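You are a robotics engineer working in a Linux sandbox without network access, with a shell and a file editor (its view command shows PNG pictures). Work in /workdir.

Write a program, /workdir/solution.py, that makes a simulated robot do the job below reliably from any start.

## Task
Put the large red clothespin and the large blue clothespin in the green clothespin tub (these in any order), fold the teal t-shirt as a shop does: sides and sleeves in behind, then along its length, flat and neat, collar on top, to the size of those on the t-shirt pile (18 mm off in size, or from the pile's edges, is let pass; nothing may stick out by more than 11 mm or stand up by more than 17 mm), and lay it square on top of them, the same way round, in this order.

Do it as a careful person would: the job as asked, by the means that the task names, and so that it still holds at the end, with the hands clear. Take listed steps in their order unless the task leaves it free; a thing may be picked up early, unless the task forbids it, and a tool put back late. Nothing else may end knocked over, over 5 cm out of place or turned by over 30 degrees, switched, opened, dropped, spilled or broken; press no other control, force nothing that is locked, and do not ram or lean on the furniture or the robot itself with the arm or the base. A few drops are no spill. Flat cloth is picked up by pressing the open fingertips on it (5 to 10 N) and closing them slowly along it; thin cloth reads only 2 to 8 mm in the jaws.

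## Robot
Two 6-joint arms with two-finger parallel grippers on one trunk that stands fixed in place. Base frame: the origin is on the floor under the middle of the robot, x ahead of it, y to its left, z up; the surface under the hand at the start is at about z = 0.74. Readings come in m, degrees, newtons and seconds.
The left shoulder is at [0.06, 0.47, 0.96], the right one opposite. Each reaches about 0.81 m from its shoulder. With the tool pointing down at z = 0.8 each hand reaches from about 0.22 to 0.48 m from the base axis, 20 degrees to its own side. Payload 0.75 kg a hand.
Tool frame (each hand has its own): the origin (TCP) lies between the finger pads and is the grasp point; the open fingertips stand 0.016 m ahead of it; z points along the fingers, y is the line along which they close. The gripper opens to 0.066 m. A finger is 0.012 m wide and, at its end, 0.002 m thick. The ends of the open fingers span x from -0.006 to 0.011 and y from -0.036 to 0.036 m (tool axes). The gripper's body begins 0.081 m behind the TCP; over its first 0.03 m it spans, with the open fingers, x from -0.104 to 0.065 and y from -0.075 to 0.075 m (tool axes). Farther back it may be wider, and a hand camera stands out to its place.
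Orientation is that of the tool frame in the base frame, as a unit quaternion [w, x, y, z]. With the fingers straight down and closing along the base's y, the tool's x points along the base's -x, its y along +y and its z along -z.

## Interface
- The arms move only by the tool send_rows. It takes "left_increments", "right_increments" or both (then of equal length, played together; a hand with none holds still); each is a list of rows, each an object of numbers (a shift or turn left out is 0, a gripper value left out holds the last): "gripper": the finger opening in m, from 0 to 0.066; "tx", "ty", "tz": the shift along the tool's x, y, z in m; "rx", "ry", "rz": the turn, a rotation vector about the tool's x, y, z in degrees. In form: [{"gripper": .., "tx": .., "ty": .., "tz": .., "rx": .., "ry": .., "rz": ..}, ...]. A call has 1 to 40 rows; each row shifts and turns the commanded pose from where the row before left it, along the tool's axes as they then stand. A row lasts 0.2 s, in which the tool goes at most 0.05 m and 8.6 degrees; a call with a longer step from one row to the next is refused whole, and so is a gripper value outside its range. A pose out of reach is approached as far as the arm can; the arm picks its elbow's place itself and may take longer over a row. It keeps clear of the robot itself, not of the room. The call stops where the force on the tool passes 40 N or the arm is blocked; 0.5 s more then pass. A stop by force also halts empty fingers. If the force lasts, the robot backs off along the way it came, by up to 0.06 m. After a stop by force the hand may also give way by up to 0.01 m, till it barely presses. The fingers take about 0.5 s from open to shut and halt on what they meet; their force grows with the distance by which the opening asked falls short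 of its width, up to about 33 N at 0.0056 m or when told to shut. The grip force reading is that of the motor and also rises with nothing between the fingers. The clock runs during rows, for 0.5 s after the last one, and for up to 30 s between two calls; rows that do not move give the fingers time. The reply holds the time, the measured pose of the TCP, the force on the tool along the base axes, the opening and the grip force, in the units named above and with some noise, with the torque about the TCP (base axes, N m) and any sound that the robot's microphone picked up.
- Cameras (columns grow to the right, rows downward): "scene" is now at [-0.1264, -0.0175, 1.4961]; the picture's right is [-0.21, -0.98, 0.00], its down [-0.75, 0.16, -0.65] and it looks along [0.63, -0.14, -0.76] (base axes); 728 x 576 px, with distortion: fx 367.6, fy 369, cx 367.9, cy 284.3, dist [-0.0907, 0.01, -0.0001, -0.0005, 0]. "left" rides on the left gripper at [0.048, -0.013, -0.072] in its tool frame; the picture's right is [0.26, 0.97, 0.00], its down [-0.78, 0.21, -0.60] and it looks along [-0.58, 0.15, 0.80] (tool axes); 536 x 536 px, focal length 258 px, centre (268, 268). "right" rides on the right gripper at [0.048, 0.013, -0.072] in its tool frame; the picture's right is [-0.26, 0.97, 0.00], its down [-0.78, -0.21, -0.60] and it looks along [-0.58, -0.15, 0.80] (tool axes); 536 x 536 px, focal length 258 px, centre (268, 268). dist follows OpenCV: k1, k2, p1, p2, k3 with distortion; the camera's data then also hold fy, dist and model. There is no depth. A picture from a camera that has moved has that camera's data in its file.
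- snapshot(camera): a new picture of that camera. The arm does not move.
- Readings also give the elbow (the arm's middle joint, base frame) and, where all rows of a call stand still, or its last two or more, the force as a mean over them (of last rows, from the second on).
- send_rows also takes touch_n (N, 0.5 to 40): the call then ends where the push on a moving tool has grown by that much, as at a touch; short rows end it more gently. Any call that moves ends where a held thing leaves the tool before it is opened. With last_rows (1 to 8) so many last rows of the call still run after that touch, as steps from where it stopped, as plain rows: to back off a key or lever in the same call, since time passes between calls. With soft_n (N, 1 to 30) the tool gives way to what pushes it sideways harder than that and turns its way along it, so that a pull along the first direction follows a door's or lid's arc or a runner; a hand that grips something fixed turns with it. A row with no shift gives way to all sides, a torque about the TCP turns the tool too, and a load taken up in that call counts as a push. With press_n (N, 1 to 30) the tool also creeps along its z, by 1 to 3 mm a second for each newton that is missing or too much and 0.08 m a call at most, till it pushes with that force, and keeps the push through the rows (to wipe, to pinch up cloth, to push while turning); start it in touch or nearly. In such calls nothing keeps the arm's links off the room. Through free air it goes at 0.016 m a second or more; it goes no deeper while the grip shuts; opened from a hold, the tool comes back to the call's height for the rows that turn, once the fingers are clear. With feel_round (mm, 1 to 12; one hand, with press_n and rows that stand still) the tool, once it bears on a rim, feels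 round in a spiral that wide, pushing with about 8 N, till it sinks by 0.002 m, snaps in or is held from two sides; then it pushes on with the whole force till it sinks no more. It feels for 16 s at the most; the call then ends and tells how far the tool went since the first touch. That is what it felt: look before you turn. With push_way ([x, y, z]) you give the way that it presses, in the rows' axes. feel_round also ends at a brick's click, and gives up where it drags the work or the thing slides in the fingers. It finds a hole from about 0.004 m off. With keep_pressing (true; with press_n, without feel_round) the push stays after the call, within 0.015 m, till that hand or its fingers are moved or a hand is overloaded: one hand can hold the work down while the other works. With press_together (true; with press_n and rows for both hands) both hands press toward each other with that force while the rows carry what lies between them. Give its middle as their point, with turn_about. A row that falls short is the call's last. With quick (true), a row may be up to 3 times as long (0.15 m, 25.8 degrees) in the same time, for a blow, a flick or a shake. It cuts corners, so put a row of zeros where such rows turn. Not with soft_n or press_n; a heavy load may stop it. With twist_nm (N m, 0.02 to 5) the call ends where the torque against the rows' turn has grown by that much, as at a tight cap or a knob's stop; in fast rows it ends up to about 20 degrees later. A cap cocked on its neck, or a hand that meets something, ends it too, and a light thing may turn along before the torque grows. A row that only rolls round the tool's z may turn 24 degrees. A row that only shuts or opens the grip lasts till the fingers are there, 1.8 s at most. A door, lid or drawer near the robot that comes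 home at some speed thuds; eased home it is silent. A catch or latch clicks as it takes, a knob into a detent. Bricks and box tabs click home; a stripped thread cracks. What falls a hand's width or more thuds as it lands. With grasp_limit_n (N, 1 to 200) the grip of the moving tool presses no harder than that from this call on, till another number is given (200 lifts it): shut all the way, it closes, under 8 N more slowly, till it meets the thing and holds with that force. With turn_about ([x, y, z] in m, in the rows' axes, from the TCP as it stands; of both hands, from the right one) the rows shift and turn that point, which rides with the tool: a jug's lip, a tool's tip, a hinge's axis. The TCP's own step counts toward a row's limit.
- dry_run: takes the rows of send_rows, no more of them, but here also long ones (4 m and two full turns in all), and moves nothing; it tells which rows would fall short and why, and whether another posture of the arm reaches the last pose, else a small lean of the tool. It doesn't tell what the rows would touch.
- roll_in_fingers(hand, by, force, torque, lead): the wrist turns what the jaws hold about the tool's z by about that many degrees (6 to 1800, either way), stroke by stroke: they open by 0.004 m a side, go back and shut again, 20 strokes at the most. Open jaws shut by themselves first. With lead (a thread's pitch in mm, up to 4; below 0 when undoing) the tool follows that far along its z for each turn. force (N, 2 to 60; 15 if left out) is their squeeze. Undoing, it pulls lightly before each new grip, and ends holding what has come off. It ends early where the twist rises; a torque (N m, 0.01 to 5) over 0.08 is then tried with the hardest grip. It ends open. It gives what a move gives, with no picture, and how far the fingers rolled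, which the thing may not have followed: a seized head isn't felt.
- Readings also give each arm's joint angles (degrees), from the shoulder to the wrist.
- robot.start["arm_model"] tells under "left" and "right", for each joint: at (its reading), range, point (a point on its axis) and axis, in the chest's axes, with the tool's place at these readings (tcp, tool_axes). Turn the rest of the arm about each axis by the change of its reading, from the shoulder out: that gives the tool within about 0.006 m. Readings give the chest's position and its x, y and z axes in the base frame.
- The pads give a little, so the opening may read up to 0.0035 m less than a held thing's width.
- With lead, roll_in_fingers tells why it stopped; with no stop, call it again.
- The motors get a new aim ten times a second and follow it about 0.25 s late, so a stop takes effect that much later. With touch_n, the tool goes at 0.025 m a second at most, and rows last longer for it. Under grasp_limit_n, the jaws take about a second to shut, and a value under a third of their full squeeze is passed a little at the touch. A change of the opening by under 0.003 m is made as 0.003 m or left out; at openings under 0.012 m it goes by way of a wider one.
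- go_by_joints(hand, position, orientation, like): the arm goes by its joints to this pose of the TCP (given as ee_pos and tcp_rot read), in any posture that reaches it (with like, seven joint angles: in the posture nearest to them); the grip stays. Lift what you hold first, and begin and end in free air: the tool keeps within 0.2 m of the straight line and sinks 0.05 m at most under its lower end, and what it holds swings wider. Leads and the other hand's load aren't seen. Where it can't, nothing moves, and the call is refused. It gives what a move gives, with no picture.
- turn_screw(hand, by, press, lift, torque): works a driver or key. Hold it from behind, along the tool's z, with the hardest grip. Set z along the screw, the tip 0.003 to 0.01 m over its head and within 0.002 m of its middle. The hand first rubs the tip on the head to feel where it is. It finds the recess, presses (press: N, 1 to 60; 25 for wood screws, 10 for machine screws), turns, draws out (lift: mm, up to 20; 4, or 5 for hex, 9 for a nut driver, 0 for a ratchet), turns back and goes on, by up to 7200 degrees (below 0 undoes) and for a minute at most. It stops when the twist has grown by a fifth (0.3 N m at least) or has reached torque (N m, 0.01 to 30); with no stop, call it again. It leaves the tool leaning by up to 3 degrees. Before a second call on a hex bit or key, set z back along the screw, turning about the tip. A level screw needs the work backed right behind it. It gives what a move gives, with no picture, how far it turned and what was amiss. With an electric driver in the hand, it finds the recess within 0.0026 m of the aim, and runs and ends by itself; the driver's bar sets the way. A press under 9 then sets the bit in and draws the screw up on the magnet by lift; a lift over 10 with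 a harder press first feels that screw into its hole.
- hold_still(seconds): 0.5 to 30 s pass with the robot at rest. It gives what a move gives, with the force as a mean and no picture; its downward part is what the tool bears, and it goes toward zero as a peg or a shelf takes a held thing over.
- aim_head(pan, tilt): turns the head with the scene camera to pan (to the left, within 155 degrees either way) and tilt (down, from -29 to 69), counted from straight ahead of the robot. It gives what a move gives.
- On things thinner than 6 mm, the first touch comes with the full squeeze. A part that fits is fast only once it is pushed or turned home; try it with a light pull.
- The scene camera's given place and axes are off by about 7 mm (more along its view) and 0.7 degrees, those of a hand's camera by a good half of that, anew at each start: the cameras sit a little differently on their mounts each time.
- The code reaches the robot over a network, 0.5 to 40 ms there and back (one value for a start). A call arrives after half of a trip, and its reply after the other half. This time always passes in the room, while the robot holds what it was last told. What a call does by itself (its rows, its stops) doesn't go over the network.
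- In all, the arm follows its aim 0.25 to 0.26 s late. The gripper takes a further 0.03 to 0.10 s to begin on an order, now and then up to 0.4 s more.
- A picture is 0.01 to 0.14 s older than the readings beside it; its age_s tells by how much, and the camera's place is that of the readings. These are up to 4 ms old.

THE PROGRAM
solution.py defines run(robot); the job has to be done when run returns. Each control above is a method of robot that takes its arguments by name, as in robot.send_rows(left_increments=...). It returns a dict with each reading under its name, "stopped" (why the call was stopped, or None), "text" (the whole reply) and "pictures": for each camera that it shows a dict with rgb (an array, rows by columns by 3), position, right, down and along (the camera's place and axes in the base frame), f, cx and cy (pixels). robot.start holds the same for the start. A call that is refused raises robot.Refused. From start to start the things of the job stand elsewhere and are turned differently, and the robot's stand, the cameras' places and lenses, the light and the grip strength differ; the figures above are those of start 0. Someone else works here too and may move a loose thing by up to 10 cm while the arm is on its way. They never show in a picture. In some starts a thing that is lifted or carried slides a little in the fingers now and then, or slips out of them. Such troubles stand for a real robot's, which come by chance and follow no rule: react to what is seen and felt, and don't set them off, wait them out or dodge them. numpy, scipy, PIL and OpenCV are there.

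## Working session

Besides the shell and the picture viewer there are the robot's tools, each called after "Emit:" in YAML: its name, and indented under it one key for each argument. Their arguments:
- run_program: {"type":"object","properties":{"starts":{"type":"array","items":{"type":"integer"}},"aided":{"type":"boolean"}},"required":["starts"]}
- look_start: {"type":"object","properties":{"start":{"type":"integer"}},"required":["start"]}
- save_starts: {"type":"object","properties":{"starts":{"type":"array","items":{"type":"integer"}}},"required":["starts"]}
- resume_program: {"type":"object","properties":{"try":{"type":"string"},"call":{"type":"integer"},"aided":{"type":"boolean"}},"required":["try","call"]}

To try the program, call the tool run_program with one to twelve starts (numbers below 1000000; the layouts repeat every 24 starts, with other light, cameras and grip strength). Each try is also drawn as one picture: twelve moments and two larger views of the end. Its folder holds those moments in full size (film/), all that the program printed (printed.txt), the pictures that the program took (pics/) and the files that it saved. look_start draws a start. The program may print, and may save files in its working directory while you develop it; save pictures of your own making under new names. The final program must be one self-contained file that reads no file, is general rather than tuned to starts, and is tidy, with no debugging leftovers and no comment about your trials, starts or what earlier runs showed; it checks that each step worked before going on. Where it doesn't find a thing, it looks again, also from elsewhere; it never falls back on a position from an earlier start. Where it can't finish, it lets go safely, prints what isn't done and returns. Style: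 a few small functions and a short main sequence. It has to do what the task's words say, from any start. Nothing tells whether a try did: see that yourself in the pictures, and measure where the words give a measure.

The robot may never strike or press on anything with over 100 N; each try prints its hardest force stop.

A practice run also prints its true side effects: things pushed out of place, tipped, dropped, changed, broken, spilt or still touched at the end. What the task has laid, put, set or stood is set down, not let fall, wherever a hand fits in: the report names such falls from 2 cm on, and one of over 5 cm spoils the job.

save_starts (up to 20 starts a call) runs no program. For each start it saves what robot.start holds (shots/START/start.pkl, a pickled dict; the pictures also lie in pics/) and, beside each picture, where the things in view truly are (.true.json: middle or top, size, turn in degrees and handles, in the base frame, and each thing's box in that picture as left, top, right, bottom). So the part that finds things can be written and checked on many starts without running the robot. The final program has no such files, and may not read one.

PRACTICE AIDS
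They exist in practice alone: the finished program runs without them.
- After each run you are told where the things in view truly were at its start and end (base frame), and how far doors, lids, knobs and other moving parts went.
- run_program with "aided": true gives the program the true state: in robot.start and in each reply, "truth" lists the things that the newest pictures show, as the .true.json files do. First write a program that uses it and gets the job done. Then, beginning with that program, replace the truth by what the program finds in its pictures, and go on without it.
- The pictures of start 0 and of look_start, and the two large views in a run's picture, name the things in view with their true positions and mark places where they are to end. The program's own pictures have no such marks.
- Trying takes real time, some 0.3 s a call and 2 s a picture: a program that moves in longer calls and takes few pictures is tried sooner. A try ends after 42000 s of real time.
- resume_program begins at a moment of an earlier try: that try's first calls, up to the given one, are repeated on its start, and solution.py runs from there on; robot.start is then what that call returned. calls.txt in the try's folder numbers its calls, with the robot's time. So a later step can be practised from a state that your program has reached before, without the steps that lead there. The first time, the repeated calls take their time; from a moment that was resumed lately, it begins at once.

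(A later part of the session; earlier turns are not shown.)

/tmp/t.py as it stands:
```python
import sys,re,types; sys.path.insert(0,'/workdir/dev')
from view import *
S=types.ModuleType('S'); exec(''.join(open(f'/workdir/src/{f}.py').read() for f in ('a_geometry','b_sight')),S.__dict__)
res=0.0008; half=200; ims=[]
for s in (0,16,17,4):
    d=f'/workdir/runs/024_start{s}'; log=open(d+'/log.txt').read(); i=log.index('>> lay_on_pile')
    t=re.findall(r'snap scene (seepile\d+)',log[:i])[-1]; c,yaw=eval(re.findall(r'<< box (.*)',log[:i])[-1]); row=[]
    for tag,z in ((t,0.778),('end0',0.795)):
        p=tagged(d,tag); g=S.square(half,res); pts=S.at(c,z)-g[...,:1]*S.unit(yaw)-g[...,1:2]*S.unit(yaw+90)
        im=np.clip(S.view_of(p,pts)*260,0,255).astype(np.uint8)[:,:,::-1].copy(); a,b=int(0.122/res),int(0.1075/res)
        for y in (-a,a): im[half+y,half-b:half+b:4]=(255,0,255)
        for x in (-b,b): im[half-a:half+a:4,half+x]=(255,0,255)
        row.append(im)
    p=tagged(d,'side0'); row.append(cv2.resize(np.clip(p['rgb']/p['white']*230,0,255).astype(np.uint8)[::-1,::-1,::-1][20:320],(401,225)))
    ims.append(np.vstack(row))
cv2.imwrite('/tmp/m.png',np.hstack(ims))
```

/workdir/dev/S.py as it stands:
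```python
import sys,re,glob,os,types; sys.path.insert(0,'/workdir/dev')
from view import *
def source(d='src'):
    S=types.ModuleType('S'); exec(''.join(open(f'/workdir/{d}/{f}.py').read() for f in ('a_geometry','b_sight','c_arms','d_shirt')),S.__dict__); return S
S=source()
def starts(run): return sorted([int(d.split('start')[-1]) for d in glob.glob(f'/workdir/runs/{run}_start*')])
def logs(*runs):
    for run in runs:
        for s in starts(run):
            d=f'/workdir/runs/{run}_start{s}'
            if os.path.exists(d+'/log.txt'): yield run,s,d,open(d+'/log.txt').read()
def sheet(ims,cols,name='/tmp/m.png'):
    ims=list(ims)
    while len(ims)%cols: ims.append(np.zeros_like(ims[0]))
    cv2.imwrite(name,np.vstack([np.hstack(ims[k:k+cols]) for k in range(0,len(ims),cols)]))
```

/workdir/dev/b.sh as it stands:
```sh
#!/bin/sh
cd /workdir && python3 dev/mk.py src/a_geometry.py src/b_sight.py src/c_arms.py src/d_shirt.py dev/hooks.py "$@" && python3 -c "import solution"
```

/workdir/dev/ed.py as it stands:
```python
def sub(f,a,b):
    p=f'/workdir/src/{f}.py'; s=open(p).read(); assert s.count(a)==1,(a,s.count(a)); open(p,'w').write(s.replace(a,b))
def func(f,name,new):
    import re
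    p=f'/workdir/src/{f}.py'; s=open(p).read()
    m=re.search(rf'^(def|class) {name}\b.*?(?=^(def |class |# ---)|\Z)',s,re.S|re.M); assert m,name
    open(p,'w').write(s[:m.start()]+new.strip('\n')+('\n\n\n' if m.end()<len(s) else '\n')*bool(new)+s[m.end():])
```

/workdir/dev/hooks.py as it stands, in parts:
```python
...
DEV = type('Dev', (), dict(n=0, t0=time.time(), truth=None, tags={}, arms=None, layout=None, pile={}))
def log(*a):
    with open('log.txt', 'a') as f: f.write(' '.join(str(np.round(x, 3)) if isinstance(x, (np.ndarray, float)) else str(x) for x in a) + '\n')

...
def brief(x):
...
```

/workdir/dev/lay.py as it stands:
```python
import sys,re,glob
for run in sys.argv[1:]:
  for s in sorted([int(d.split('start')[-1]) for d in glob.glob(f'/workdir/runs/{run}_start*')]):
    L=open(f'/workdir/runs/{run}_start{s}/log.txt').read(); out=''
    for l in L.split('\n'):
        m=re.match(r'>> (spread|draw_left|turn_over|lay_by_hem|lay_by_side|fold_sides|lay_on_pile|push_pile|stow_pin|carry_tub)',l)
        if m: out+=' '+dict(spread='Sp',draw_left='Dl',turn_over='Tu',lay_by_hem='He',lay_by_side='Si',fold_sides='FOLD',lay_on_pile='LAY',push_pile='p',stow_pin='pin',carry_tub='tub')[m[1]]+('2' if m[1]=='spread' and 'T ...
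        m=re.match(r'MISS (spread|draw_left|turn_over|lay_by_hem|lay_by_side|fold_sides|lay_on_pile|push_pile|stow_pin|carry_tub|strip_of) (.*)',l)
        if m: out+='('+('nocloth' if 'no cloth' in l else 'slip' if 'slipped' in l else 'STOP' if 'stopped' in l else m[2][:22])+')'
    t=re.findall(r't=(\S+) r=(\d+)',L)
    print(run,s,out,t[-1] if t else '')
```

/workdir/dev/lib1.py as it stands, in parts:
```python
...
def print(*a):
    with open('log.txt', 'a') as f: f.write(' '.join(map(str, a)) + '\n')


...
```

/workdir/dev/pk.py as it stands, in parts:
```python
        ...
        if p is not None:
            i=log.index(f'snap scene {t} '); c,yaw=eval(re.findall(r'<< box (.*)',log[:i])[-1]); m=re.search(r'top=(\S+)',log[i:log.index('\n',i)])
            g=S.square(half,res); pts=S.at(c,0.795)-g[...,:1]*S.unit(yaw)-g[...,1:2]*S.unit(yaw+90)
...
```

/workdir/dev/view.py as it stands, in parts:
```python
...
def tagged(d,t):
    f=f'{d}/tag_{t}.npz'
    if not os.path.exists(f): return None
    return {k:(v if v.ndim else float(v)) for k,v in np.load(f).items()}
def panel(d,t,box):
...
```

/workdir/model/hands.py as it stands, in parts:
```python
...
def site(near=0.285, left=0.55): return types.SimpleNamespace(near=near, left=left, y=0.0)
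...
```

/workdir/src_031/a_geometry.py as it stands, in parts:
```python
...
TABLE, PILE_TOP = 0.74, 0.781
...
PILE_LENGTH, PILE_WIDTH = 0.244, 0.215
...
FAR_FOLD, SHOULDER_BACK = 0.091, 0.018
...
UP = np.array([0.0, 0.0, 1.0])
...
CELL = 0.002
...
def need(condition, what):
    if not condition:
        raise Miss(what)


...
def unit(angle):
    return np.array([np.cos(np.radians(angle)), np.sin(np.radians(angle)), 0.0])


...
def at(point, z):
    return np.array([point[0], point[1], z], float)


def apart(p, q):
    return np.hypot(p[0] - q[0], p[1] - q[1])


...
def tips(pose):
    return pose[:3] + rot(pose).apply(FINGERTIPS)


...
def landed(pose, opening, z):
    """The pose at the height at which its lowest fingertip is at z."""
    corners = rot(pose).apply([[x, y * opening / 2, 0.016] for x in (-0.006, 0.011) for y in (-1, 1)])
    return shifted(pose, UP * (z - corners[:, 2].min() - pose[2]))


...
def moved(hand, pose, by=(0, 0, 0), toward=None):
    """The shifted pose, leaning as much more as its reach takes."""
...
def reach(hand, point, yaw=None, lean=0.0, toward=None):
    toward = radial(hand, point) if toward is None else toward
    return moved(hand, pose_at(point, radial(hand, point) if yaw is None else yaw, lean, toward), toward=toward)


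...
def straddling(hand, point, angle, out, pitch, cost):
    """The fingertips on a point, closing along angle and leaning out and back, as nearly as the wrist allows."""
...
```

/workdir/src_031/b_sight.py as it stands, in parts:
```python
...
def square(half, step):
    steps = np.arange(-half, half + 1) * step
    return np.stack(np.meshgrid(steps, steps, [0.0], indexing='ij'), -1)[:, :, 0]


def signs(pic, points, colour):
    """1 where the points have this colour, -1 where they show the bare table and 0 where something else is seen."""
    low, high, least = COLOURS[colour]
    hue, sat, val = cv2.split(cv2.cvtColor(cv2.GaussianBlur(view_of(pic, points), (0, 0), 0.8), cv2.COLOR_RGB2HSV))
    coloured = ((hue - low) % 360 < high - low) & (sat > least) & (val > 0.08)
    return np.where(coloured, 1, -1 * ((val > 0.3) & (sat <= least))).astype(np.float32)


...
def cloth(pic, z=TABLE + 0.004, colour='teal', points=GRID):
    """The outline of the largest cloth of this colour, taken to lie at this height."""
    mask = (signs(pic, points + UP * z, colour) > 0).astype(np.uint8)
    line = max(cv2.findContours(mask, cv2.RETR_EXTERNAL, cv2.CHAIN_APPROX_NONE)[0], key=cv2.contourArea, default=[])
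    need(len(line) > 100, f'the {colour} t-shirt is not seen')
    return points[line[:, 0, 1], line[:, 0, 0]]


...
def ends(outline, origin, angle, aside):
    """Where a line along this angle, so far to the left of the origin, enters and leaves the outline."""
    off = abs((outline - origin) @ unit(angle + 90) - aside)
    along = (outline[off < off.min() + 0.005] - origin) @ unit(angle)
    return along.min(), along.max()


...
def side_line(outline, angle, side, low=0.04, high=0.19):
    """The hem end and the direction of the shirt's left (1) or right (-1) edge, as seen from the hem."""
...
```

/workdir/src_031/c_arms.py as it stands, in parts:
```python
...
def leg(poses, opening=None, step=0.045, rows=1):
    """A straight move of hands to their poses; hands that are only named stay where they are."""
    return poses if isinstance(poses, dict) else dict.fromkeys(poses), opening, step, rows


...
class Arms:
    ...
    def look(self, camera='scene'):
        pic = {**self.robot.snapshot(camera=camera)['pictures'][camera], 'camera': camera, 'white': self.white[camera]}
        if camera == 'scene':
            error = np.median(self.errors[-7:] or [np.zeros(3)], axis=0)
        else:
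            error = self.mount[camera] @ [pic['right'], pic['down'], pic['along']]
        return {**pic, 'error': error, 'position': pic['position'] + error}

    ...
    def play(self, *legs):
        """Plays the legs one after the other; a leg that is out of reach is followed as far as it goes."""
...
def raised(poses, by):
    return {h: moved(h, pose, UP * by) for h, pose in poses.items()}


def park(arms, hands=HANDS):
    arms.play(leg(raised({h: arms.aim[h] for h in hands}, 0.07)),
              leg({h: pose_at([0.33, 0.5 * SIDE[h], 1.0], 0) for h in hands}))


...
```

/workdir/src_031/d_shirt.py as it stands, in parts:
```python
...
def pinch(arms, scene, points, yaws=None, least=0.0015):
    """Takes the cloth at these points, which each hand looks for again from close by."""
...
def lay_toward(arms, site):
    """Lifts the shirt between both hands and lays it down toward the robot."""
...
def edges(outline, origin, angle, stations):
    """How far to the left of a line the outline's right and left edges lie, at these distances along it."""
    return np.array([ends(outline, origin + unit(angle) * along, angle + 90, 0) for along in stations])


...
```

View /tmp/m.png

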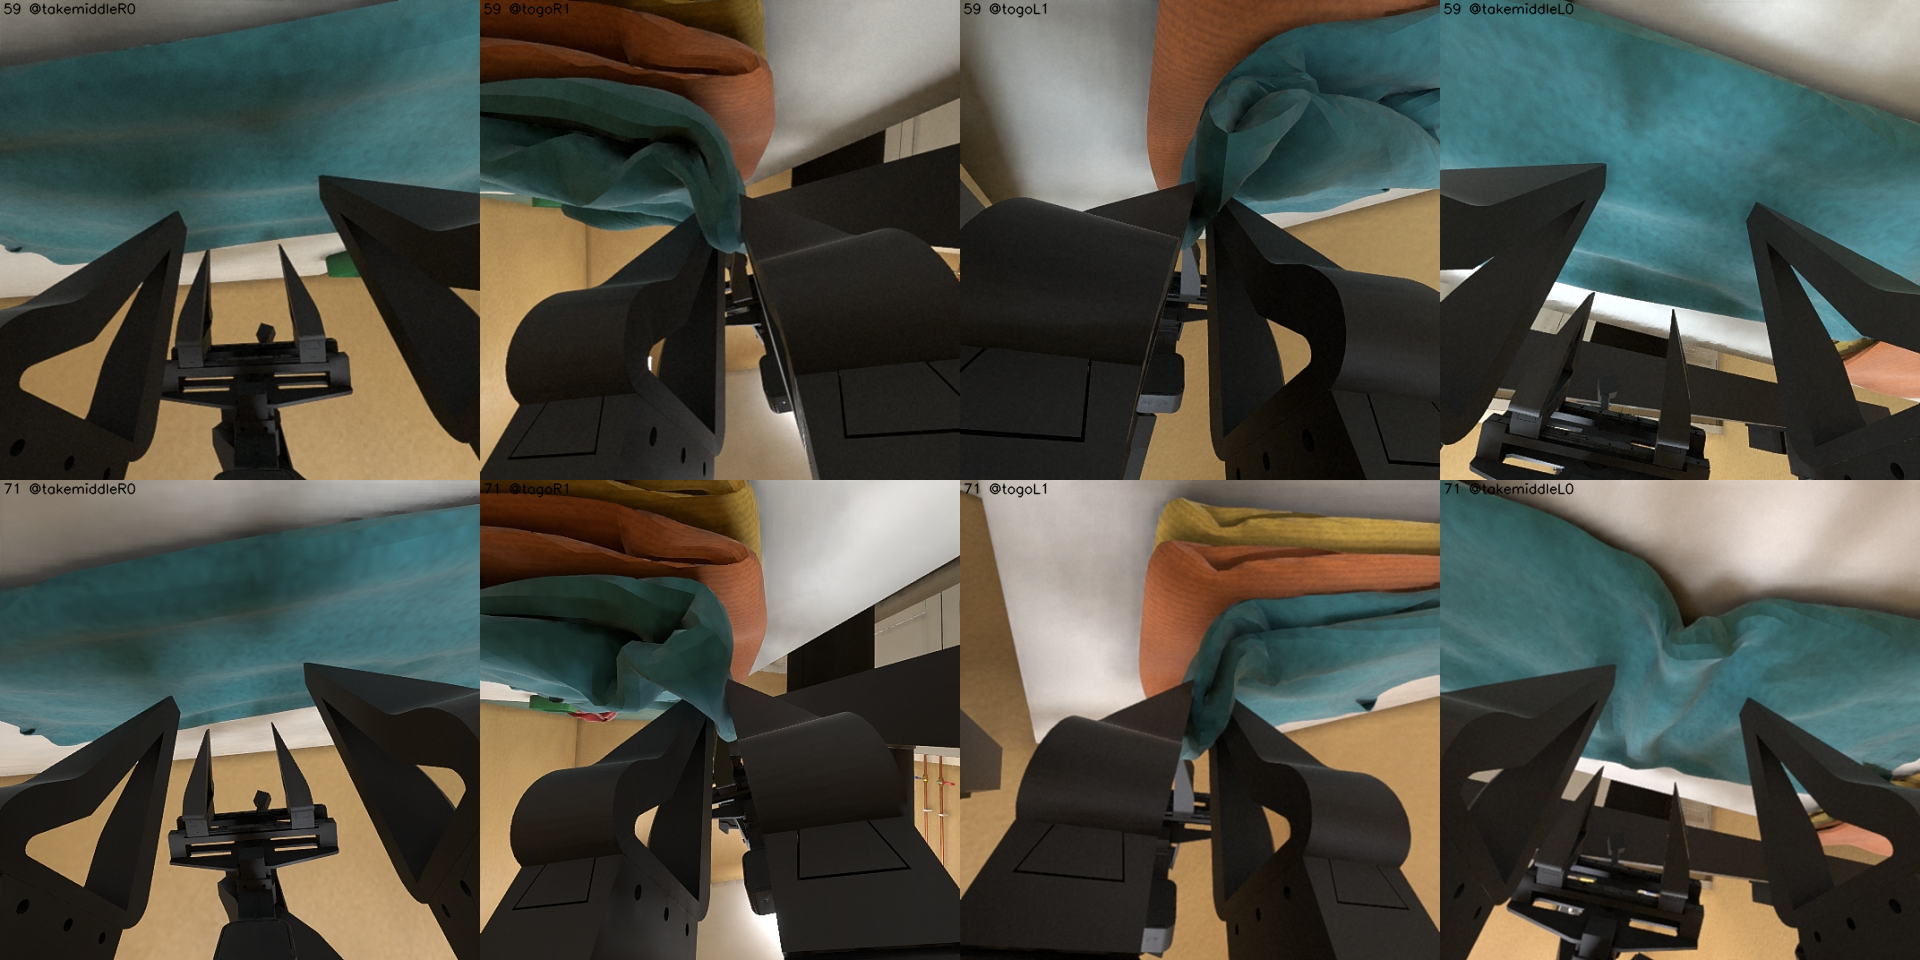

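```bash
cd /workdir; COLS=5 python3 - <<'E'
import sys; sys.path.insert(0,'/workdir/dev')
from S import *
ims=[]
for run,s in (('031',69),('030',45),('029',45),('031',55)):
    d=f'/workdir/runs/{run}_start{s}'
    for t in ('layout1','layout2','layout3','layout4','foldontopile0'):
        ims.append(panel(d,t,[0.2,0.85,-0.33,0.42,0.002,0.745]))
sheet(ims,5)
E
grep -v '!!\|PILE' runs/031_start69/log.txt | sed -n '/>> lay_by_hem/,/>> fold_sides/p' | cut -c1-220; grep table_edges runs/031_start69/log.txt; python3 dev/lay.py 029 030 031
```

```text
>> lay_by_hem ['S', 'pic', '[..]', -174]
>> pinch ['pic', {'left': [0.612, 0.2, 0.0], 'right': [0.637, -0.128, 0.0]}]
#63 t=118.6 r=778 l [0.61  0.201 0.781] [-26   6  -4] err=[-2  1 -3] F=[-15.0, 7.0, 1.8] w=0.041
#63 t=118.6 r=778 r [ 0.635 -0.131  0.784] [30 21 13] err=[ 2  0 -2] F=[-14.2, -8.9, 3.1] w=0.041
#64 snap left laybyhemL0 
<< offset [0.001, -0.006, -0.0]
#65 snap right laybyhemR0 
<< offset [0.002, -0.001, -0.0]
#66 t=121.2 r=829 l [0.618 0.188 0.76 ] [-26   9  -5] err=[ 4 -5 13] F=[-5.4, 2.9, 8.9] w=0.0026
#66 t=121.2 r=829 r [ 0.638 -0.124  0.761] [30 23 14] err=[ 5  7 12] F=[0.8, 1.5, 6.7] w=0.0035
<< pinch {'left': [0.614, 0.193, 0.0], 'right': [0.638, -0.128, 0.0]}
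#67 t=129.2 r=982 l [0.682 0.154 0.767] [-27  30 -15] err=[-3 -7  2] F=[-13.6, 7.3, 5.5] w=0.0026
#67 t=129.2 r=982 r [ 0.68  -0.157  0.762] [26 29 15] err=[-5  4 -3] F=[-16.2, -6.5, 3.7] w=0.0035
#68 t=130.2 r=1001 l [0.683 0.155 0.765] [-27  30 -15] err=[-2 -6 -3] F=[-3.2, 0.6, 2.3] w=0.0352
#68 t=130.2 r=1001 r [ 0.682 -0.156  0.764] [26 30 15] err=[-3  5 -4] F=[-9.9, -4.6, 2.1] w=0.0355
#69 t=133.5 r=1022 l [0.334 0.499 0.999] [ 0  0 -1] err=[ 4 -1 -1] F=[6.1, 0.3, 1.6] w=0.0352
#69 t=133.5 r=1022 r [ 0.332 -0.495  0.994] [0 0 1] err=[ 2  5 -6] F=[5.8, -0.4, 1.1] w=0.0355
#70 snap scene layout2 own=[[0.684, -0.164, 0.742], [0.687, 0.161, 0.749], [0.306, 0.248, 0.737], [0.305, -0.206, 0.713]] neck=[0.308, -0.001, 0.638] open=0.82 top=0.758  [-0.021  0.002  0.   ]
<< hem_angle [-180, 0.004]
>> lay_by_side ['S', 'pic', '[..]', -180, -1]
>> pinch ['pic', {'left': [0.66, 0.154, 0.0], 'right': [0.346, 0.151, 0.0]}]
#71 t=137.7 r=1026 l [0.652 0.16  0.784] [-27  24 -13] err=[-3  3 -2] F=[-9.2, 4.7, 4.2] w=0.041
#71 t=137.7 r=1026 r [0.347 0.143 0.787] [65 13 27] err=[ 4 -2  1] F=[-3.1, -6.1, 2.9] w=0.0416
#72 snap left laybysideL0 
<< offset [0.004, -0.0, -0.0]
#73 snap right laybysideR0 
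<< offset [-0.0, -0.0, -0.0]
#74 t=140.4 r=1068 l [0.665 0.148 0.762] [-28  26 -14] err=[ 4 -7 14] F=[8.2, -5.4, 8.9] w=0.0035
#74 t=140.4 r=1068 r [0.349 0.152 0.764] [65 14 29] err=[ 8  7 17] F=[-3.5, -9.7, 9.1] w=0.0038
<< pinch {'left': [0.666, 0.152, 0.0], 'right': [0.344, 0.152, 0.0]}
#75 t=149.0 r=1238 l [0.379 0.159 0.785] [18 -1  0] err=[41 -2 17] F=[6.8, -7.0, -5.0] w=0.0032
#75 t=149.0 r=1238 r [ 0.388 -0.158  0.784] [111  -1   0] err=[38  3 16] F=[7.2, 7.7, -4.0] w=0.0019
#76 t=149.9 r=1258 l [0.342 0.159 0.766] [18  0  0] err=[ 3 -2 -2] F=[5.8, -6.2, -2.2] w=0.0032
#76 t=149.9 r=1258 r [ 0.35  -0.158  0.764] [111   0   0] err=[ 0  3 -4] F=[5.7, 6.1, -3.6] w=0.0019
#77 t=150.8 r=1277 l [0.34  0.161 0.766] [18 -1  0] err=[ 1  0 -6] F=[5.1, -5.2, -5.6] w=0.0349
#77 t=150.8 r=1277 r [ 0.349 -0.159  0.766] [111   0   0] err=[-1  2 -6] F=[4.3, 5.0, -4.6] w=0.0352
#78 t=154.6 r=1296 l [0.328 0.496 0.994] [ 0 -1 -1] err=[-2 -4 -5] F=[0.2, -0.6, -3.8] w=0.0349
#78 t=154.6 r=1296 r [ 0.328 -0.498  0.994] [ 1 -1  1] err=[-2  2 -6] F=[1.1, 0.3, -3.8] w=0.0352
#79 snap scene layout3 own=[[0.625, 0.224, 0.754], [0.339, 0.182, 0.742], [0.369, -0.12, 0.741], [0.748, -0.14, 0.742]] neck=[0.538, -0.232, 0.742] open=0.81 top=0.779  [-0.021  0.002  0.   ]
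<< hem_angle [-81, 0.005]
<< fold_lines [[0.474, 0.211, 0.0], -84.218, [0.538, -0.251, 0.0]]
<< front_rib 0.121
>> fold_sides ['S', 'pic']
<< table_edges [0.316, 0.528]
029 6  pin pin tub Sp He Si- Si Si FOLD p p p LAY p p p tub ('391.0', '5042')
029 26  pin pin tub Sp He Si- FOLD p p p LAY p p p tub ('336.1', '3779')
029 31  pin pin tub Sp Tu Tu Tu Tu Sp He Si- FOLD p p p LAY p p p tub ('473.0', '6081')
029 32  pin pin tub Sp He Si- FOLD p p p LAY p p tub ('321.0', '3835')
029 33  pin pin tub Sp He Si- FOLD p p p LAY p p p tub ('348.0', '4229')
029 35  pin pin tub Sp He Si- FOLD p p LAY p p tub ('343.6', '4901')
029 36  pin pin tub Sp He Si- FOLD p p LAY p p tub ('294.4', '3203')
029 41  pin pin tub Sp He Si- FOLD p p LAY p p tub ('314.5', '4121')
029 42  pin pin tub Sp He Si- FOLD p p p LAY p p p tub ('344.0', '4312')
029 44  pin pin tub Sp He Si- FOLD p p LAY p p tub ('317.7', '4003')
029 45  pin pin tub Sp He Si- Si Si FOLD p p p LAY p p tub ('400.6', '5016')
029 46  pin pin tub Sp He Si- FOLD p p p LAY p p p tub ('330.9', '4027')
030 0  pin pin tub Sp He Si- Si Si Si Sp Tu tub ('271.5', '3996')
030 4  pin pin tub Sp He Si- FOLD p p LAY p p tub ('324.2', '4922')
030 6  pin pin tub Sp He Si- Si Si FOLD p p LAY p p tub ('369.2', '5540')
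030 7  pin pin tub Sp He Si- FOLD p p p LAY p p p tub ('329.4', '4137')
030 13  pin pin tub Sp He Si- FOLD p LAY p tub ('279.4', '3506')
030 17  pin pin tub Sp He Si- FOLD p p LAY p p tub ('307.6', '4116')
030 20  pin pin tub Sp He Si- FOLD p p LAY p p tub ('322.2', '4144')
030 22  pin pin tub Sp He Si- FOLD p p LAY p p p tub ('325.0', '4599')
030 35  pin pin tub Sp He Si- FOLD p p LAY p p tub ('318.4', '4534')
030 44  pin pin tub Sp He Si- FOLD p p LAY p p tub ('336.6', '5173')
030 45  pin pin tub Sp He Si- Si Si FOLD p p p LAY p p tub ('388.9', '5581')
030 46  pin pin tub Sp He Si- FOLD p p p LAY p p p tub ('326.4', '4402')
031 48  pin pin tub Sp He Si- FOLD p p LAY ('260.4', '3420')
031 52  pin pin tub Sp He Si- FOLD p p LAY ('245.4', '2908')
031 54  pin pin tub Sp He Si- FOLD p p p LAY ('273.1', '3211')
031 55  pin pin tub Sp He Si- FOLD p p p LAY ('271.1', '3483')
031 59  pin pin tub Sp He Si- FOLD p p LAY ('265.0', '3806')
031 60  pin pin tub Sp He Si- FOLD p p LAY ('323.9', '4494')
031 61  pin pin tub Sp He Si- FOLD p LAY ('269.4', '3711')
031 65  pin pin tub Sp He Si- FOLD p p LAY ('251.4', '2858')
031 68  pin pin tub Sp He Si- FOLD p p LAY ('291.9', '3888')
031 69  pin pin tub Sp He Si- FOLD p p p LAY ('337.8', '4349')
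031 70  pin pin tub Sp He Si- FOLD p p LAY ('266.5', '3444')
031 71  pin pin tub Sp He Si- FOLD p p LAY ('276.7', '3762')
```

View /tmp/m.png

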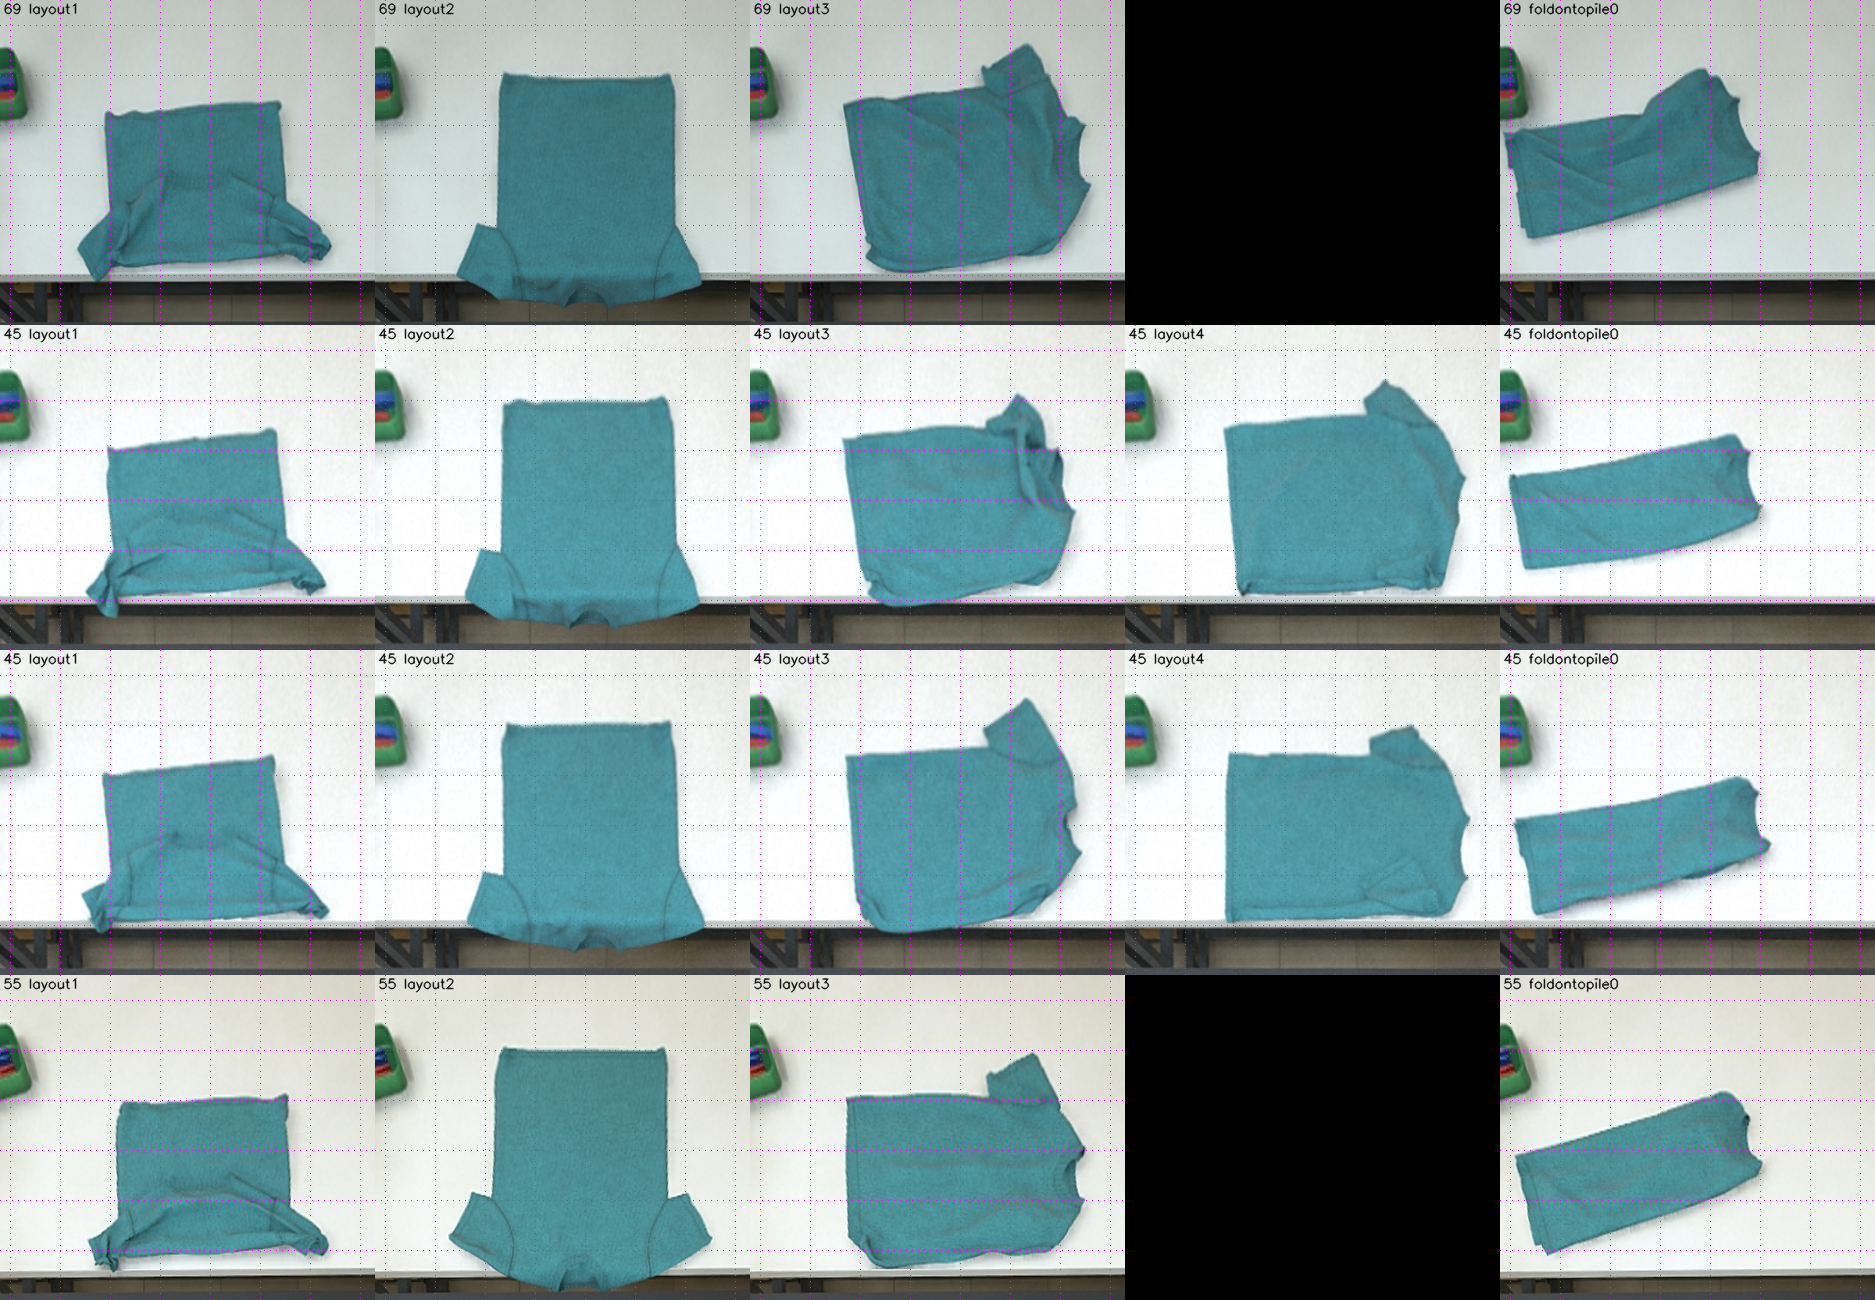

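```bash
cd /workdir; cat > /tmp/s10.py <<'E'
import sys; sys.path.insert(0,'/workdir/dev')
from S import *
for run,s,d,L in logs(*sys.argv[1:]):
    p=tagged(d,'foldontopile0')
    if p is None: continue
    o=S.cloth(p,S.TABLE+0.008)
    corners, angles = zip(*(S.side_line(o, S.STRIP_ANGLE, side, 0.08, 0.36) for side in (1, -1)))
    origin, angle = np.mean(corners, 0), np.mean(angles)
    e=S.edges(o,origin,angle,(0.03,0.13,0.23,0.33,0.42))
    lays=[round(np.diff(eval(m)).mean()) for m in re.findall(r'edges fold_sides (.*)',L)]
    m=re.search(r'snap scene end1 .*top=(\S+)',L); k=re.search(r'PACKET end1 R \[(.*?)\] L \[(.*?)\]',L)
    w=k and max(map(int,k[2].split()))-min(map(int,k[1].split()))
    print(run,s,'w',(np.diff(e)[:,0]*1000).astype(int),'mid',(e.mean(1)*1000).astype(int),'ptp',int(np.ptp(o@S.unit(angle+90))*1000),'len',int(((o-origin)@S.unit(angle)).max()*1000),'x',round((origin+S.unit(angle)*0.245)[0],3),lays,m and m[1],w)
E
python3 /tmp/s10.py 029 030 031
```

```text
029 6 w [204 203 195 186 176] mid [1 0 0 0 5] ptp 207 len 473 x 0.453 [186, 195] 0.812 225
029 26 w [200 194 198 193 186] mid [3 0 0 0 3] ptp 205 len 490 x 0.428 [197] 0.812 227
029 31 w [197 195 192 189 189] mid [0 0 0 0 4] ptp 202 len 475 x 0.428 [202, 192] 0.812 217
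029 32 w [205 201 195 193 188] mid [4 0 0 0 2] ptp 211 len 488 x 0.428 [196] 0.812 221
029 33 w [197 195 198 200 204] mid [ 1  0 -1  1  6] ptp 213 len 485 x 0.413 [200] 0.812 224
029 35 w [205 195 195 193 191] mid [0 0 0 0 5] ptp 205 len 489 x 0.409 [204, 194] 0.815 214
029 36 w [189 191 189 192 191] mid [4 0 0 0 0] ptp 197 len 486 x 0.423 [192] 0.814 223
029 41 w [207 200 198 199 195] mid [0 0 0 0 4] ptp 208 len 483 x 0.434 [198] 0.813 221
029 42 w [198 199 203 195 185] mid [3 0 0 0 5] ptp 207 len 482 x 0.421 [200] 0.816 218
029 44 w [206 196 203 194 191] mid [ 3  2 -1  1  2] ptp 210 len 481 x 0.42 [199] 0.828 212
029 45 w [195 178 174 177 165] mid [-1  1 -2  0 10] ptp 196 len 484 x 0.461 [223, 179, 220, 172] 0.826 245
029 46 w [204 197 191 191 192] mid [5 0 0 1 3] ptp 208 len 480 x 0.429 [192] 0.815 219
030 4 w [204 194 196 195 191] mid [5 0 0 0 4] ptp 208 len 487 x 0.437 [190, 189, 196] 0.816 221
030 6 w [166 190 195 192 189] mid [11  1 -2  4 12] ptp 208 len 484 x 0.43 [196] 0.821 228
030 7 w [194 196 200 198 200] mid [ 1  0 -1  0  4] ptp 206 len 488 x 0.442 [199] 0.812 223
030 13 w [192 189 194 193 188] mid [0 0 0 0 4] ptp 198 len 485 x 0.428 [194] 0.813 239
030 17 w [197 200 198 196 198] mid [5 0 0 0 3] ptp 207 len 479 x 0.438 [197] 0.815 224
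030 20 w [192 189 193 194 196] mid [3 0 0 0 0] ptp 201 len 486 x 0.415 [204, 194] 0.811 241
030 22 w [197 194 192 195 198] mid [ 2  0 -1  0  5] ptp 203 len 483 x 0.443 [194] 0.812 221
030 35 w [200 191 193 191 190] mid [ 4 -1  0  0  3] ptp 203 len 489 x 0.411 [204, 193] 0.811 236
030 44 w [186 184 190 193 189] mid [4 0 0 0 4] ptp 196 len 490 x 0.421 [192] 0.812 250
030 45 w [190 189 196 198 187] mid [ 8  0 -2  1  8] ptp 206 len 483 x 0.487 [190, 194] 0.815 270
030 46 w [191 187 190 191 185] mid [0 0 0 0 1] ptp 195 len 490 x 0.435 [192] 0.81 234
031 48 w [185 186 194 193 197] mid [2 0 0 1 3] ptp 201 len 483 x 0.43 [189, 192] 0.809 226
031 52 w [193 194 194 191 180] mid [3 0 0 0 7] ptp 198 len 480 x 0.429 [192] 0.815 231
031 54 w [186 183 190 189 188] mid [5 0 0 0 1] ptp 199 len 488 x 0.421 [192] 0.817 220
031 55 w [203 195 195 193 184] mid [0 0 0 0 7] ptp 205 len 472 x 0.459 [196] 0.818 215
031 59 w [194 191 195 197 197] mid [2 0 0 0 2] ptp 199 len 483 x 0.426 [196] 0.827 226
031 60 w [206 195 192 189 190] mid [1 0 0 0 1] ptp 207 len 486 x 0.435 [190, 190, 192] 0.819 208
031 61 w [195 192 195 198 197] mid [1 0 0 0 3] ptp 204 len 480 x 0.441 [186, 190, 196] 0.81 231
031 65 w [195 193 191 191 191] mid [1 0 0 0 3] ptp 199 len 485 x 0.426 [192] 0.811 227
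031 68 w [202 197 199 193 187] mid [ 1  0 -1  0  4] ptp 204 len 480 x 0.444 [187, 189, 199] 0.812 223
031 69 w [215 208 195 212 232] mid [11  2 -4  8 21] ptp 240 len 484 x 0.528 [179, 182, 188, 194] 0.823 289
031 70 w [194 188 191 188 182] mid [ 2  1 -1  1  5] ptp 197 len 480 x 0.445 [190] 0.814 220
031 71 w [195 189 192 192 193] mid [1 0 0 1 1] ptp 200 len 485 x 0.427 [194] 0.813 214
```

```bash
cd /workdir; cat > /tmp/s11.py <<'E'
import sys; sys.path.insert(0,'/workdir/dev')
from S import *
for run,s,d,L in logs(*sys.argv[1:]):
    p=tagged(d,'end1')
    if p is None: continue
    i=L.index('snap scene end1 '); c,yaw=eval(re.findall(r'<< box (.*)',L[:i])[-1])
    o=S.cloth(p,S.PILE_TOP+0.014)-c
    f=lambda q:np.array([np.percentile(o @ S.unit(yaw + turn), q) for turn in (0, 180, 90, -90)])-np.repeat([S.PILE_LENGTH, S.PILE_WIDTH], 2) / 2
    a,b=f(95),f(100)
    m=re.search(r'snap scene end1 .*top=(\S+)',L)
    print(run,s,'far near L R',(a*1000).round().astype(int),'size',(a.reshape(2,2).sum(1)*1000).round(),'max',(b*1000).round().astype(int),(b.reshape(2,2).sum(1)*1000).round(),m[1])
E
python3 /tmp/s11.py 029 030 031
```

```text
029 6 far near L R [-8  5  4  5] size [-2.  9.] max [9 7 6 8] [16. 14.] 0.812
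029 26 far near L R [ 3 -3  6  0] size [-0.  7.] max [11 -2 14  3] [10. 17.] 0.812
029 31 far near L R [-2 -2  0 -3] size [-4. -2.] max [ 5  1  5 -1] [6. 4.] 0.812
029 32 far near L R [4 1 1 3] size [5. 4.] max [7 2 4 5] [9. 9.] 0.812
029 33 far near L R [0 3 4 0] size [3. 4.] max [2 4 7 2] [ 7. 10.] 0.812
029 35 far near L R [-10  14  -1  -5] size [ 5. -6.] max [-6 16  4 -4] [10.  0.] 0.815
029 36 far near L R [1 0 2 1] size [1. 2.] max [6 3 5 4] [9. 9.] 0.814
029 41 far near L R [-1 -1  8 -3] size [-1.  5.] max [ 3  1 11 -1] [ 4. 10.] 0.813
029 42 far near L R [-5 -2  0 -1] size [-7. -1.] max [-3 -1  5  1] [-4.  6.] 0.816
029 44 far near L R [-9  9 -4 -1] size [ 0. -5.] max [-3 11 -2  2] [ 8. -0.] 0.828
029 45 far near L R [-8 14 21  6] size [ 6. 27.] max [ 5 17 24 10] [23. 34.] 0.826
029 46 far near L R [-3  7  1 -1] size [4. 0.] max [ 0 10  5  1] [9. 6.] 0.815
030 4 far near L R [-8  3  7 -6] size [-6.  1.] max [-1  5  9 -2] [4. 7.] 0.816
030 6 far near L R [-7  6  5  4] size [-1.  9.] max [ 2  8  7 11] [10. 17.] 0.821
030 7 far near L R [ 2 -3  5 -2] size [-1.  3.] max [ 7 -2 13  1] [ 6. 14.] 0.812
030 13 far near L R [-1  1  5  8] size [-1. 12.] max [ 4  3  9 16] [ 6. 25.] 0.813
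030 17 far near L R [ 4 -6  4  3] size [-2.  7.] max [ 6 -4  6  6] [ 2. 12.] 0.815
030 20 far near L R [ 0  4  9 13] size [ 3. 21.] max [ 7  6 15 15] [13. 30.] 0.811
030 22 far near L R [-12   8   8  -3] size [-4.  4.] max [-10  10  10  -2] [0. 8.] 0.812
030 35 far near L R [-7  8 12  2] size [ 1. 14.] max [ 0 10 17  4] [10. 22.] 0.811
030 44 far near L R [ 6  3 15 14] size [ 9. 29.] max [12  4 22 18] [16. 40.] 0.812
030 45 far near L R [-6  4 29 17] size [-2. 46.] max [ 5  7 34 23] [11. 58.] 0.815
030 46 far near L R [-7 10 14  3] size [ 3. 17.] max [-2 13 16  4] [11. 20.] 0.81
031 48 far near L R [-3  1  5  2] size [-1.  6.] max [1 3 9 4] [ 4. 13.] 0.809
031 52 far near L R [ 0 -1  3  7] size [-1. 10.] max [ 6  1  8 10] [ 6. 18.] 0.815
031 54 far near L R [-1 -2 -2  2] size [-3.  1.] max [3 0 3 5] [2. 8.] 0.817
031 55 far near L R [-5  2 -5  0] size [-3. -5.] max [-2  3 -2  4] [1. 2.] 0.818
031 59 far near L R [-5 11  3  4] size [6. 8.] max [ 0 14  7  6] [13. 13.] 0.827
031 60 far near L R [-6 11 -6 -6] size [  5. -11.] max [-2 14 -3 -3] [11. -6.] 0.819
031 61 far near L R [-6  2 10  0] size [-4. 11.] max [-3  3 13  4] [ 1. 17.] 0.81
031 65 far near L R [-1 -4  8  1] size [-5.  9.] max [ 7 -3 10  3] [ 4. 13.] 0.811
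031 68 far near L R [-2  5 -1  4] size [3. 4.] max [0 7 1 9] [ 8. 11.] 0.812
031 69 far near L R [-7  0 38 31] size [-7. 69.] max [-5  2 45 42] [-3. 87.] 0.823
031 70 far near L R [-10   1   4  -1] size [-9.  3.] max [-6  2  8  1] [-4.  9.] 0.814
031 71 far near L R [-11  11  -1  -2] size [-0. -3.] max [-2 12  2  1] [10.  3.] 0.813
```

```bash
cd /workdir/dev; python3 - <<'E'
from ed import sub, func
sub('a_geometry',"FAR_FOLD, SHOULDER_BACK = 0.091, 0.018","FAR_FOLD, SHOULDER_BACK = 0.091, 0.009")
sub('d_shirt',"""    while shoulder[0] < site.near and apart(shoulder, corner) > 0.33:
        shoulder = shoulder - u * 0.003
    need(apart(hem, shoulder) > 0.25, 'the side of the t-shirt is not seen')
    pinch(arms, scene, {'left': hem, 'right': shoulder})
    lay_toward(arms, site)
""","""    need(apart(hem, shoulder) > 0.25, 'the side of the t-shirt is not seen')
    if shoulder[0] < site.near - 0.045 and side < 0:
        take_overhanging(arms, scene, hem, shoulder, angle)
    else:
        pinch(arms, scene, {'left': hem, 'right': shoulder - u * max(site.near - shoulder[0], 0) * (side < 0)})
    lay_toward(arms, site)
""")
sub('d_shirt',"""def lay_by_side(""","""def take_overhanging(arms, scene, hem, shoulder, angle):
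    \"\"\"Draws a shoulder that hangs over the table's edge up by the hem, and then takes it too.\"\"\"
    pinch(arms, scene, {'left': hem})
    arms.play(leg({'left': moved('left', arms.aim['left'], unit(angle + 220) * 0.125 + UP * 0.04)}, step=0.025))
    scene = arms.look()
    pinch(arms, scene, {'right': shoulder + unit(angle) * (ends(cloth(scene), shoulder, angle, 0)[1] - 0.014)})


def lay_by_side(""")
sub('d_shirt',"wider += np.clip(0.6 * lack, -0.01, 0.01)","wider = min(wider + np.clip(0.6 * lack, -0.01, 0.01), 0.017)")
sub('d_shirt',"< PILE_WIDTH + 0.03, 'the sides","< PILE_WIDTH + 0.018, 'the sides")
sub('d_shirt',"need(abs(out).max() < 0.03, 'the t-shirt does not lie square on the pile')","need(abs(np.r_[out, out[::2] + out[1::2]]).max() < 0.02, 'the t-shirt does not lie square on the pile')")
sub('d_shirt',"""    if site.tub_home:
""","""    if site.tub_home:
        need((signs(arms.look(), at(site.tub_home[0], TABLE) + square(20, CELL), 'teal') > 0).mean() < 0.1, 'the t-shirt lies there')
""")
E
cat > x032.py <<'E'


def experiment():
    global leave_fold, edges, check_edges, drape, next_move, done
    _edges, _leave, _drape, _next, _done, _check = edges, leave_fold, drape, next_move, done, check_edges
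    DEV.round = DEV.drape = -1; DEV.moves = 0
    def edges(*a):
        e = _edges(*a); log('   edges', sys._getframe(1).f_code.co_name, (e * 1000).astype(int).tolist()); return e
    def packet(arms, pile, tag):
        o = cloth(arms.look('scene', tag), PILE_TOP + 0.014)
        e = _edges(o, pile[0], pile[1], (-0.1, -0.05, 0, 0.05, 0.085)); f = _edges(o, pile[0], pile[1] - 90, (-0.08, -0.055, 0, 0.055, 0.08))
        log('PACKET', tag, 'R', (e[:, 0] * 1000).astype(int), 'L', (e[:, 1] * 1000).astype(int), 'near', (f[:, 0] * 1000).astype(int), 'far', (f[:, 1] * 1000).astype(int))
    def views(arms, pile, n):
        middle, yaw = pile; u, v = unit(yaw), unit(yaw + 90)
        arms.play(leg({'right': straddling('right', at(middle - v * 0.19, 0.9), yaw, 60, 0, (1, 12, 3))}, 0.066),
                  leg({'right': straddling('right', at(middle - v * 0.18, 0.825), yaw, 68, 0, (1, 12, 3))}))
        arms.look('right', f'side{n}')
        arms.play(leg(raised({'right': arms.aim['right']}, 0.1)))
        for k, along in enumerate((0.0, -0.045, -0.09)):
            arms.play(leg({'right': reach('right', at(middle + u * along, 0.97), yaw)}))
            arms.look('right', f'above{n}{k}')
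    def drape(arms, hang, pile):
        DEV.drape += 1
        _drape(arms, hang, pile); log('DRAPE', DEV.drape, brief(hang), brief(pile))
    def leave_fold(arms):
        pile = sys._getframe(1).f_locals['pile']
        _leave(arms); packet(arms, pile, 'end0'); views(arms, pile, 0)
    def sweep(arms, pile, along, side, z):
        middle, yaw = pile; u, v = unit(yaw), unit(yaw + 90)
        def p(x, h): return {'right': landed(reach('right', at(middle + u * along + v * side * x, 0.82), yaw + 90), 0.066, z + h)}
        arms.play(leg(p(0, 0.05), 0.066), leg(p(0, 0), step=0.02), leg(p(0.06, 0), step=0.015))
        log('SWEEP', along, side, round(z, 4), 'read', round(tips(arms.pose('right'))[2], 4)); arms.look('right', f'sweep{along}{side}')
        arms.play(leg(p(0.13, 0), step=0.015), leg(p(0.13, 0.05)))
    def check_edges(arms, *pile):
        packet(arms, pile, 'end1'); views(arms, pile, 1)
        middle, yaw = pile
        pose = reach('right', at(middle, 0.8), yaw + 90)
        arms.play(leg({'right': landed(pose, 0.066, 0.835)}), leg({'right': landed(pose, 0.066, 0.778)}, step=0.02))
        z = tips(arms.pose('right'))[2]; log('CONTACT', round(z, 4))
        sweep(arms, pile, 0.045, 1, z + 0.016); park(arms, ['right'])
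        packet(arms, pile, 'end2')
        sweep(arms, pile, -0.05, 1, z + 0.016); sweep(arms, pile, 0.045, -1, z + 0.016); sweep(arms, pile, -0.05, -1, z + 0.016); park(arms, ['right'])
        packet(arms, pile, 'end3'); views(arms, pile, 3); park(arms, ['right'])
    def next_move(*a):
        DEV.moves += 1; need(DEV.moves < 8, 'move cap'); return _next(*a)
    def done(arms, what, tries, step, *args):
        return True if 'back' in what else _done(arms, what, 1 if step.__name__ == 'fold_onto_pile' else tries, step, *args)
E
cp x032.py x.py; cd ..; sh dev/b.sh dev/x.py; cat dev/t.py; cd /tmp; python3 /workdir/dev/t.py 0 | tail -5
```

```text
"""Dry run of the shirt stages with made-up pictures: python3 dev/t.py [layout ...]"""
import sys,glob,os; sys.path[:0]=['/workdir','/workdir/dev']
from fake import *
from view import tagged
import solution as S, cv2
os.makedirs('/tmp/dry',exist_ok=True); os.chdir('/tmp/dry'); open('log.txt','w').close()
S.offset=lambda *a: np.zeros(3)
real=lambda t,s=0: tagged(f'/workdir/runs/020_start{s}',t)
base=real('flat')
def synth(poly,pile=None,Y=0):
    p=dict(base); im=np.zeros_like(p['rgb']); im[:]=p['white'].astype(np.uint8)
    if pile is not None:
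        q=np.array([pile+S.unit(Y)[:2]*a*0.114+S.unit(Y+90)[:2]*b*0.104 for a,b in ((1,1),(1,-1),(-1,-1),(-1,1))])
        cv2.fillPoly(im,[(S.project(p,np.c_[q,np.full(4,0.78)])*16).astype(np.int32)],(225,115,50),shift=4)
    uv=S.project(p,np.c_[poly,np.full(len(poly),0.745)]); cv2.fillPoly(im,[(uv*16).astype(np.int32)],(70,150,150),shift=4)
    p['rgb']=im; return p
half=[(0,0.172),(0.26,0.172),(0.255,0.2),(0.36,0.25),(0.415,0.165),(0.447,0.1075),(0.48,0.055),(0.466,0.02)]
sh=np.array(half+[(u,-v) for u,v in half[::-1]])
def place(uv,o,a): return np.array(o)+uv[:,:1]*S.unit(a)[:2]+uv[:,1:]*S.unit(a+90)[:2]
X=float(os.environ.get('X',0.405))
def script():
    strip=lambda: place(np.c_[sh[:,0]-0.238,sh[:,1].clip(-0.095,0.095)],[X,0.14],S.STRIP_ANGLE)
    pk=np.c_[np.maximum(sh[:,0],0.238)-0.36,np.clip(sh[:,1],-0.1075,0.1075)]
    return dict(layout=[real('heap'),real('lay1'),real('flat'),real('R')]*2, pulloff=[synth(place(pk,[0.415,-0.2],14))], taketrailing=[synth(np.array([[0.38,0.38],[0.33,0.1],[0.36,-0.02],[0.42,0.0],[0.5,-0.02],[0.5,0.1]]))]*2+[synth(np.array([[0.38,-0.38],[0.33,-0.1],[0.36,0.02],[0.42,0.0],[0.5,0.02],[0.5,-0.1]]))], spread=[synth(np.array([[0.38,0.38],[0.33,0.1],[0.36,-0.02],[0.42,0.0],[0.5,-0.02],[0.5,0.1]]))],
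      foldontopile=[synth(strip())]*2, seepile=[synth(strip(),[0.48,-0.52],0)]*2+[synth(strip(),[0.45,-0.35],18),synth(strip(),[max(0.415,X-0.045),-0.205],14)]+[synth(strip(),[max(0.415,X-0.045),-0.205],14),synth(strip(),[0.45,-0.35],18)]+[synth(strip(),[0.48,-0.52],0)]*2+[synth(strip(),[0.45,-0.35],18),synth(strip(),[max(0.415,X-0.045),-0.205],14)]+[synth(place(pk,[0.48,-0.52],0))]*3, foldsides=[synth(strip())]*49, leavefold=[synth(place(pk,[0.415,-0.2],14))]*9, drapeevenly=[synth(place(pk,[max(0.415,X-0.045)+0.015,-0.2],14))]*9, packet=[synth(place(pk,[0.415,-0.2],14))]*49, checkedges=[synth(place(pk,[0.415,-0.2],14))]*9, init=[real('start')])
class F(Fake):
    def snapshot(s,camera):
        f=sys._getframe(1)
        while f.f_code.co_name in ('call','look','_new_look','wrapped','<genexpr>'): f=f.f_back
        q=s.pics.get(f.f_code.co_name.replace('_',''),[]) if camera=='scene' else []
        return {'pictures':{camera:q.pop(0) if q else base}}
    def send_rows(s,**k):
        k0=k; n=max(len(v) for v in k.values())
        for i in range(n):
            r=Fake.send_rows(s,**{a:v[i:i+1] for a,v in k.items()}); r['t']=round(r['t']-0.5*(i<n-1),1)
            P=[]
            for h in S.HANDS:
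                R=Rot.from_quat(np.roll(r[h+'_tcp_rot'],-1)); P.append(r[h+'_ee_pos']+R.apply(BODY))
            d=S.cKDTree(P[0]).query(P[1])[0].min()
            if d<0.02: print('CLOSE',round(d,3),r['t'],np.round(r['left_ee_pos'],3))
        for h in S.HANDS:
            if r[h+'_grip_width']==0.004: r[h+'_grip_width']=0.007
        return r
BODY=np.array([[x,y,z] for x in np.linspace(-0.104,0.065,18) for y in np.linspace(-0.075,0.075,7) for z in (-0.081,-0.111) if abs(y)<0.03 or abs(x)<0.035])
S.stow_pin=S.carry_tub=lambda *a: None
S.find=lambda *a: (None,(np.zeros(3),0))
for N in [int(a) for a in sys.argv[1:]] or [0]:
    R=F(N,{}); 
    if hasattr(S,'experiment'):
        S.DEV.layout=N; S.experiment(); del S.experiment
    R.pics=script(); R.start['pictures']['scene']=base; S.run(R); print(N,R.r['t'])
0 258.1
```

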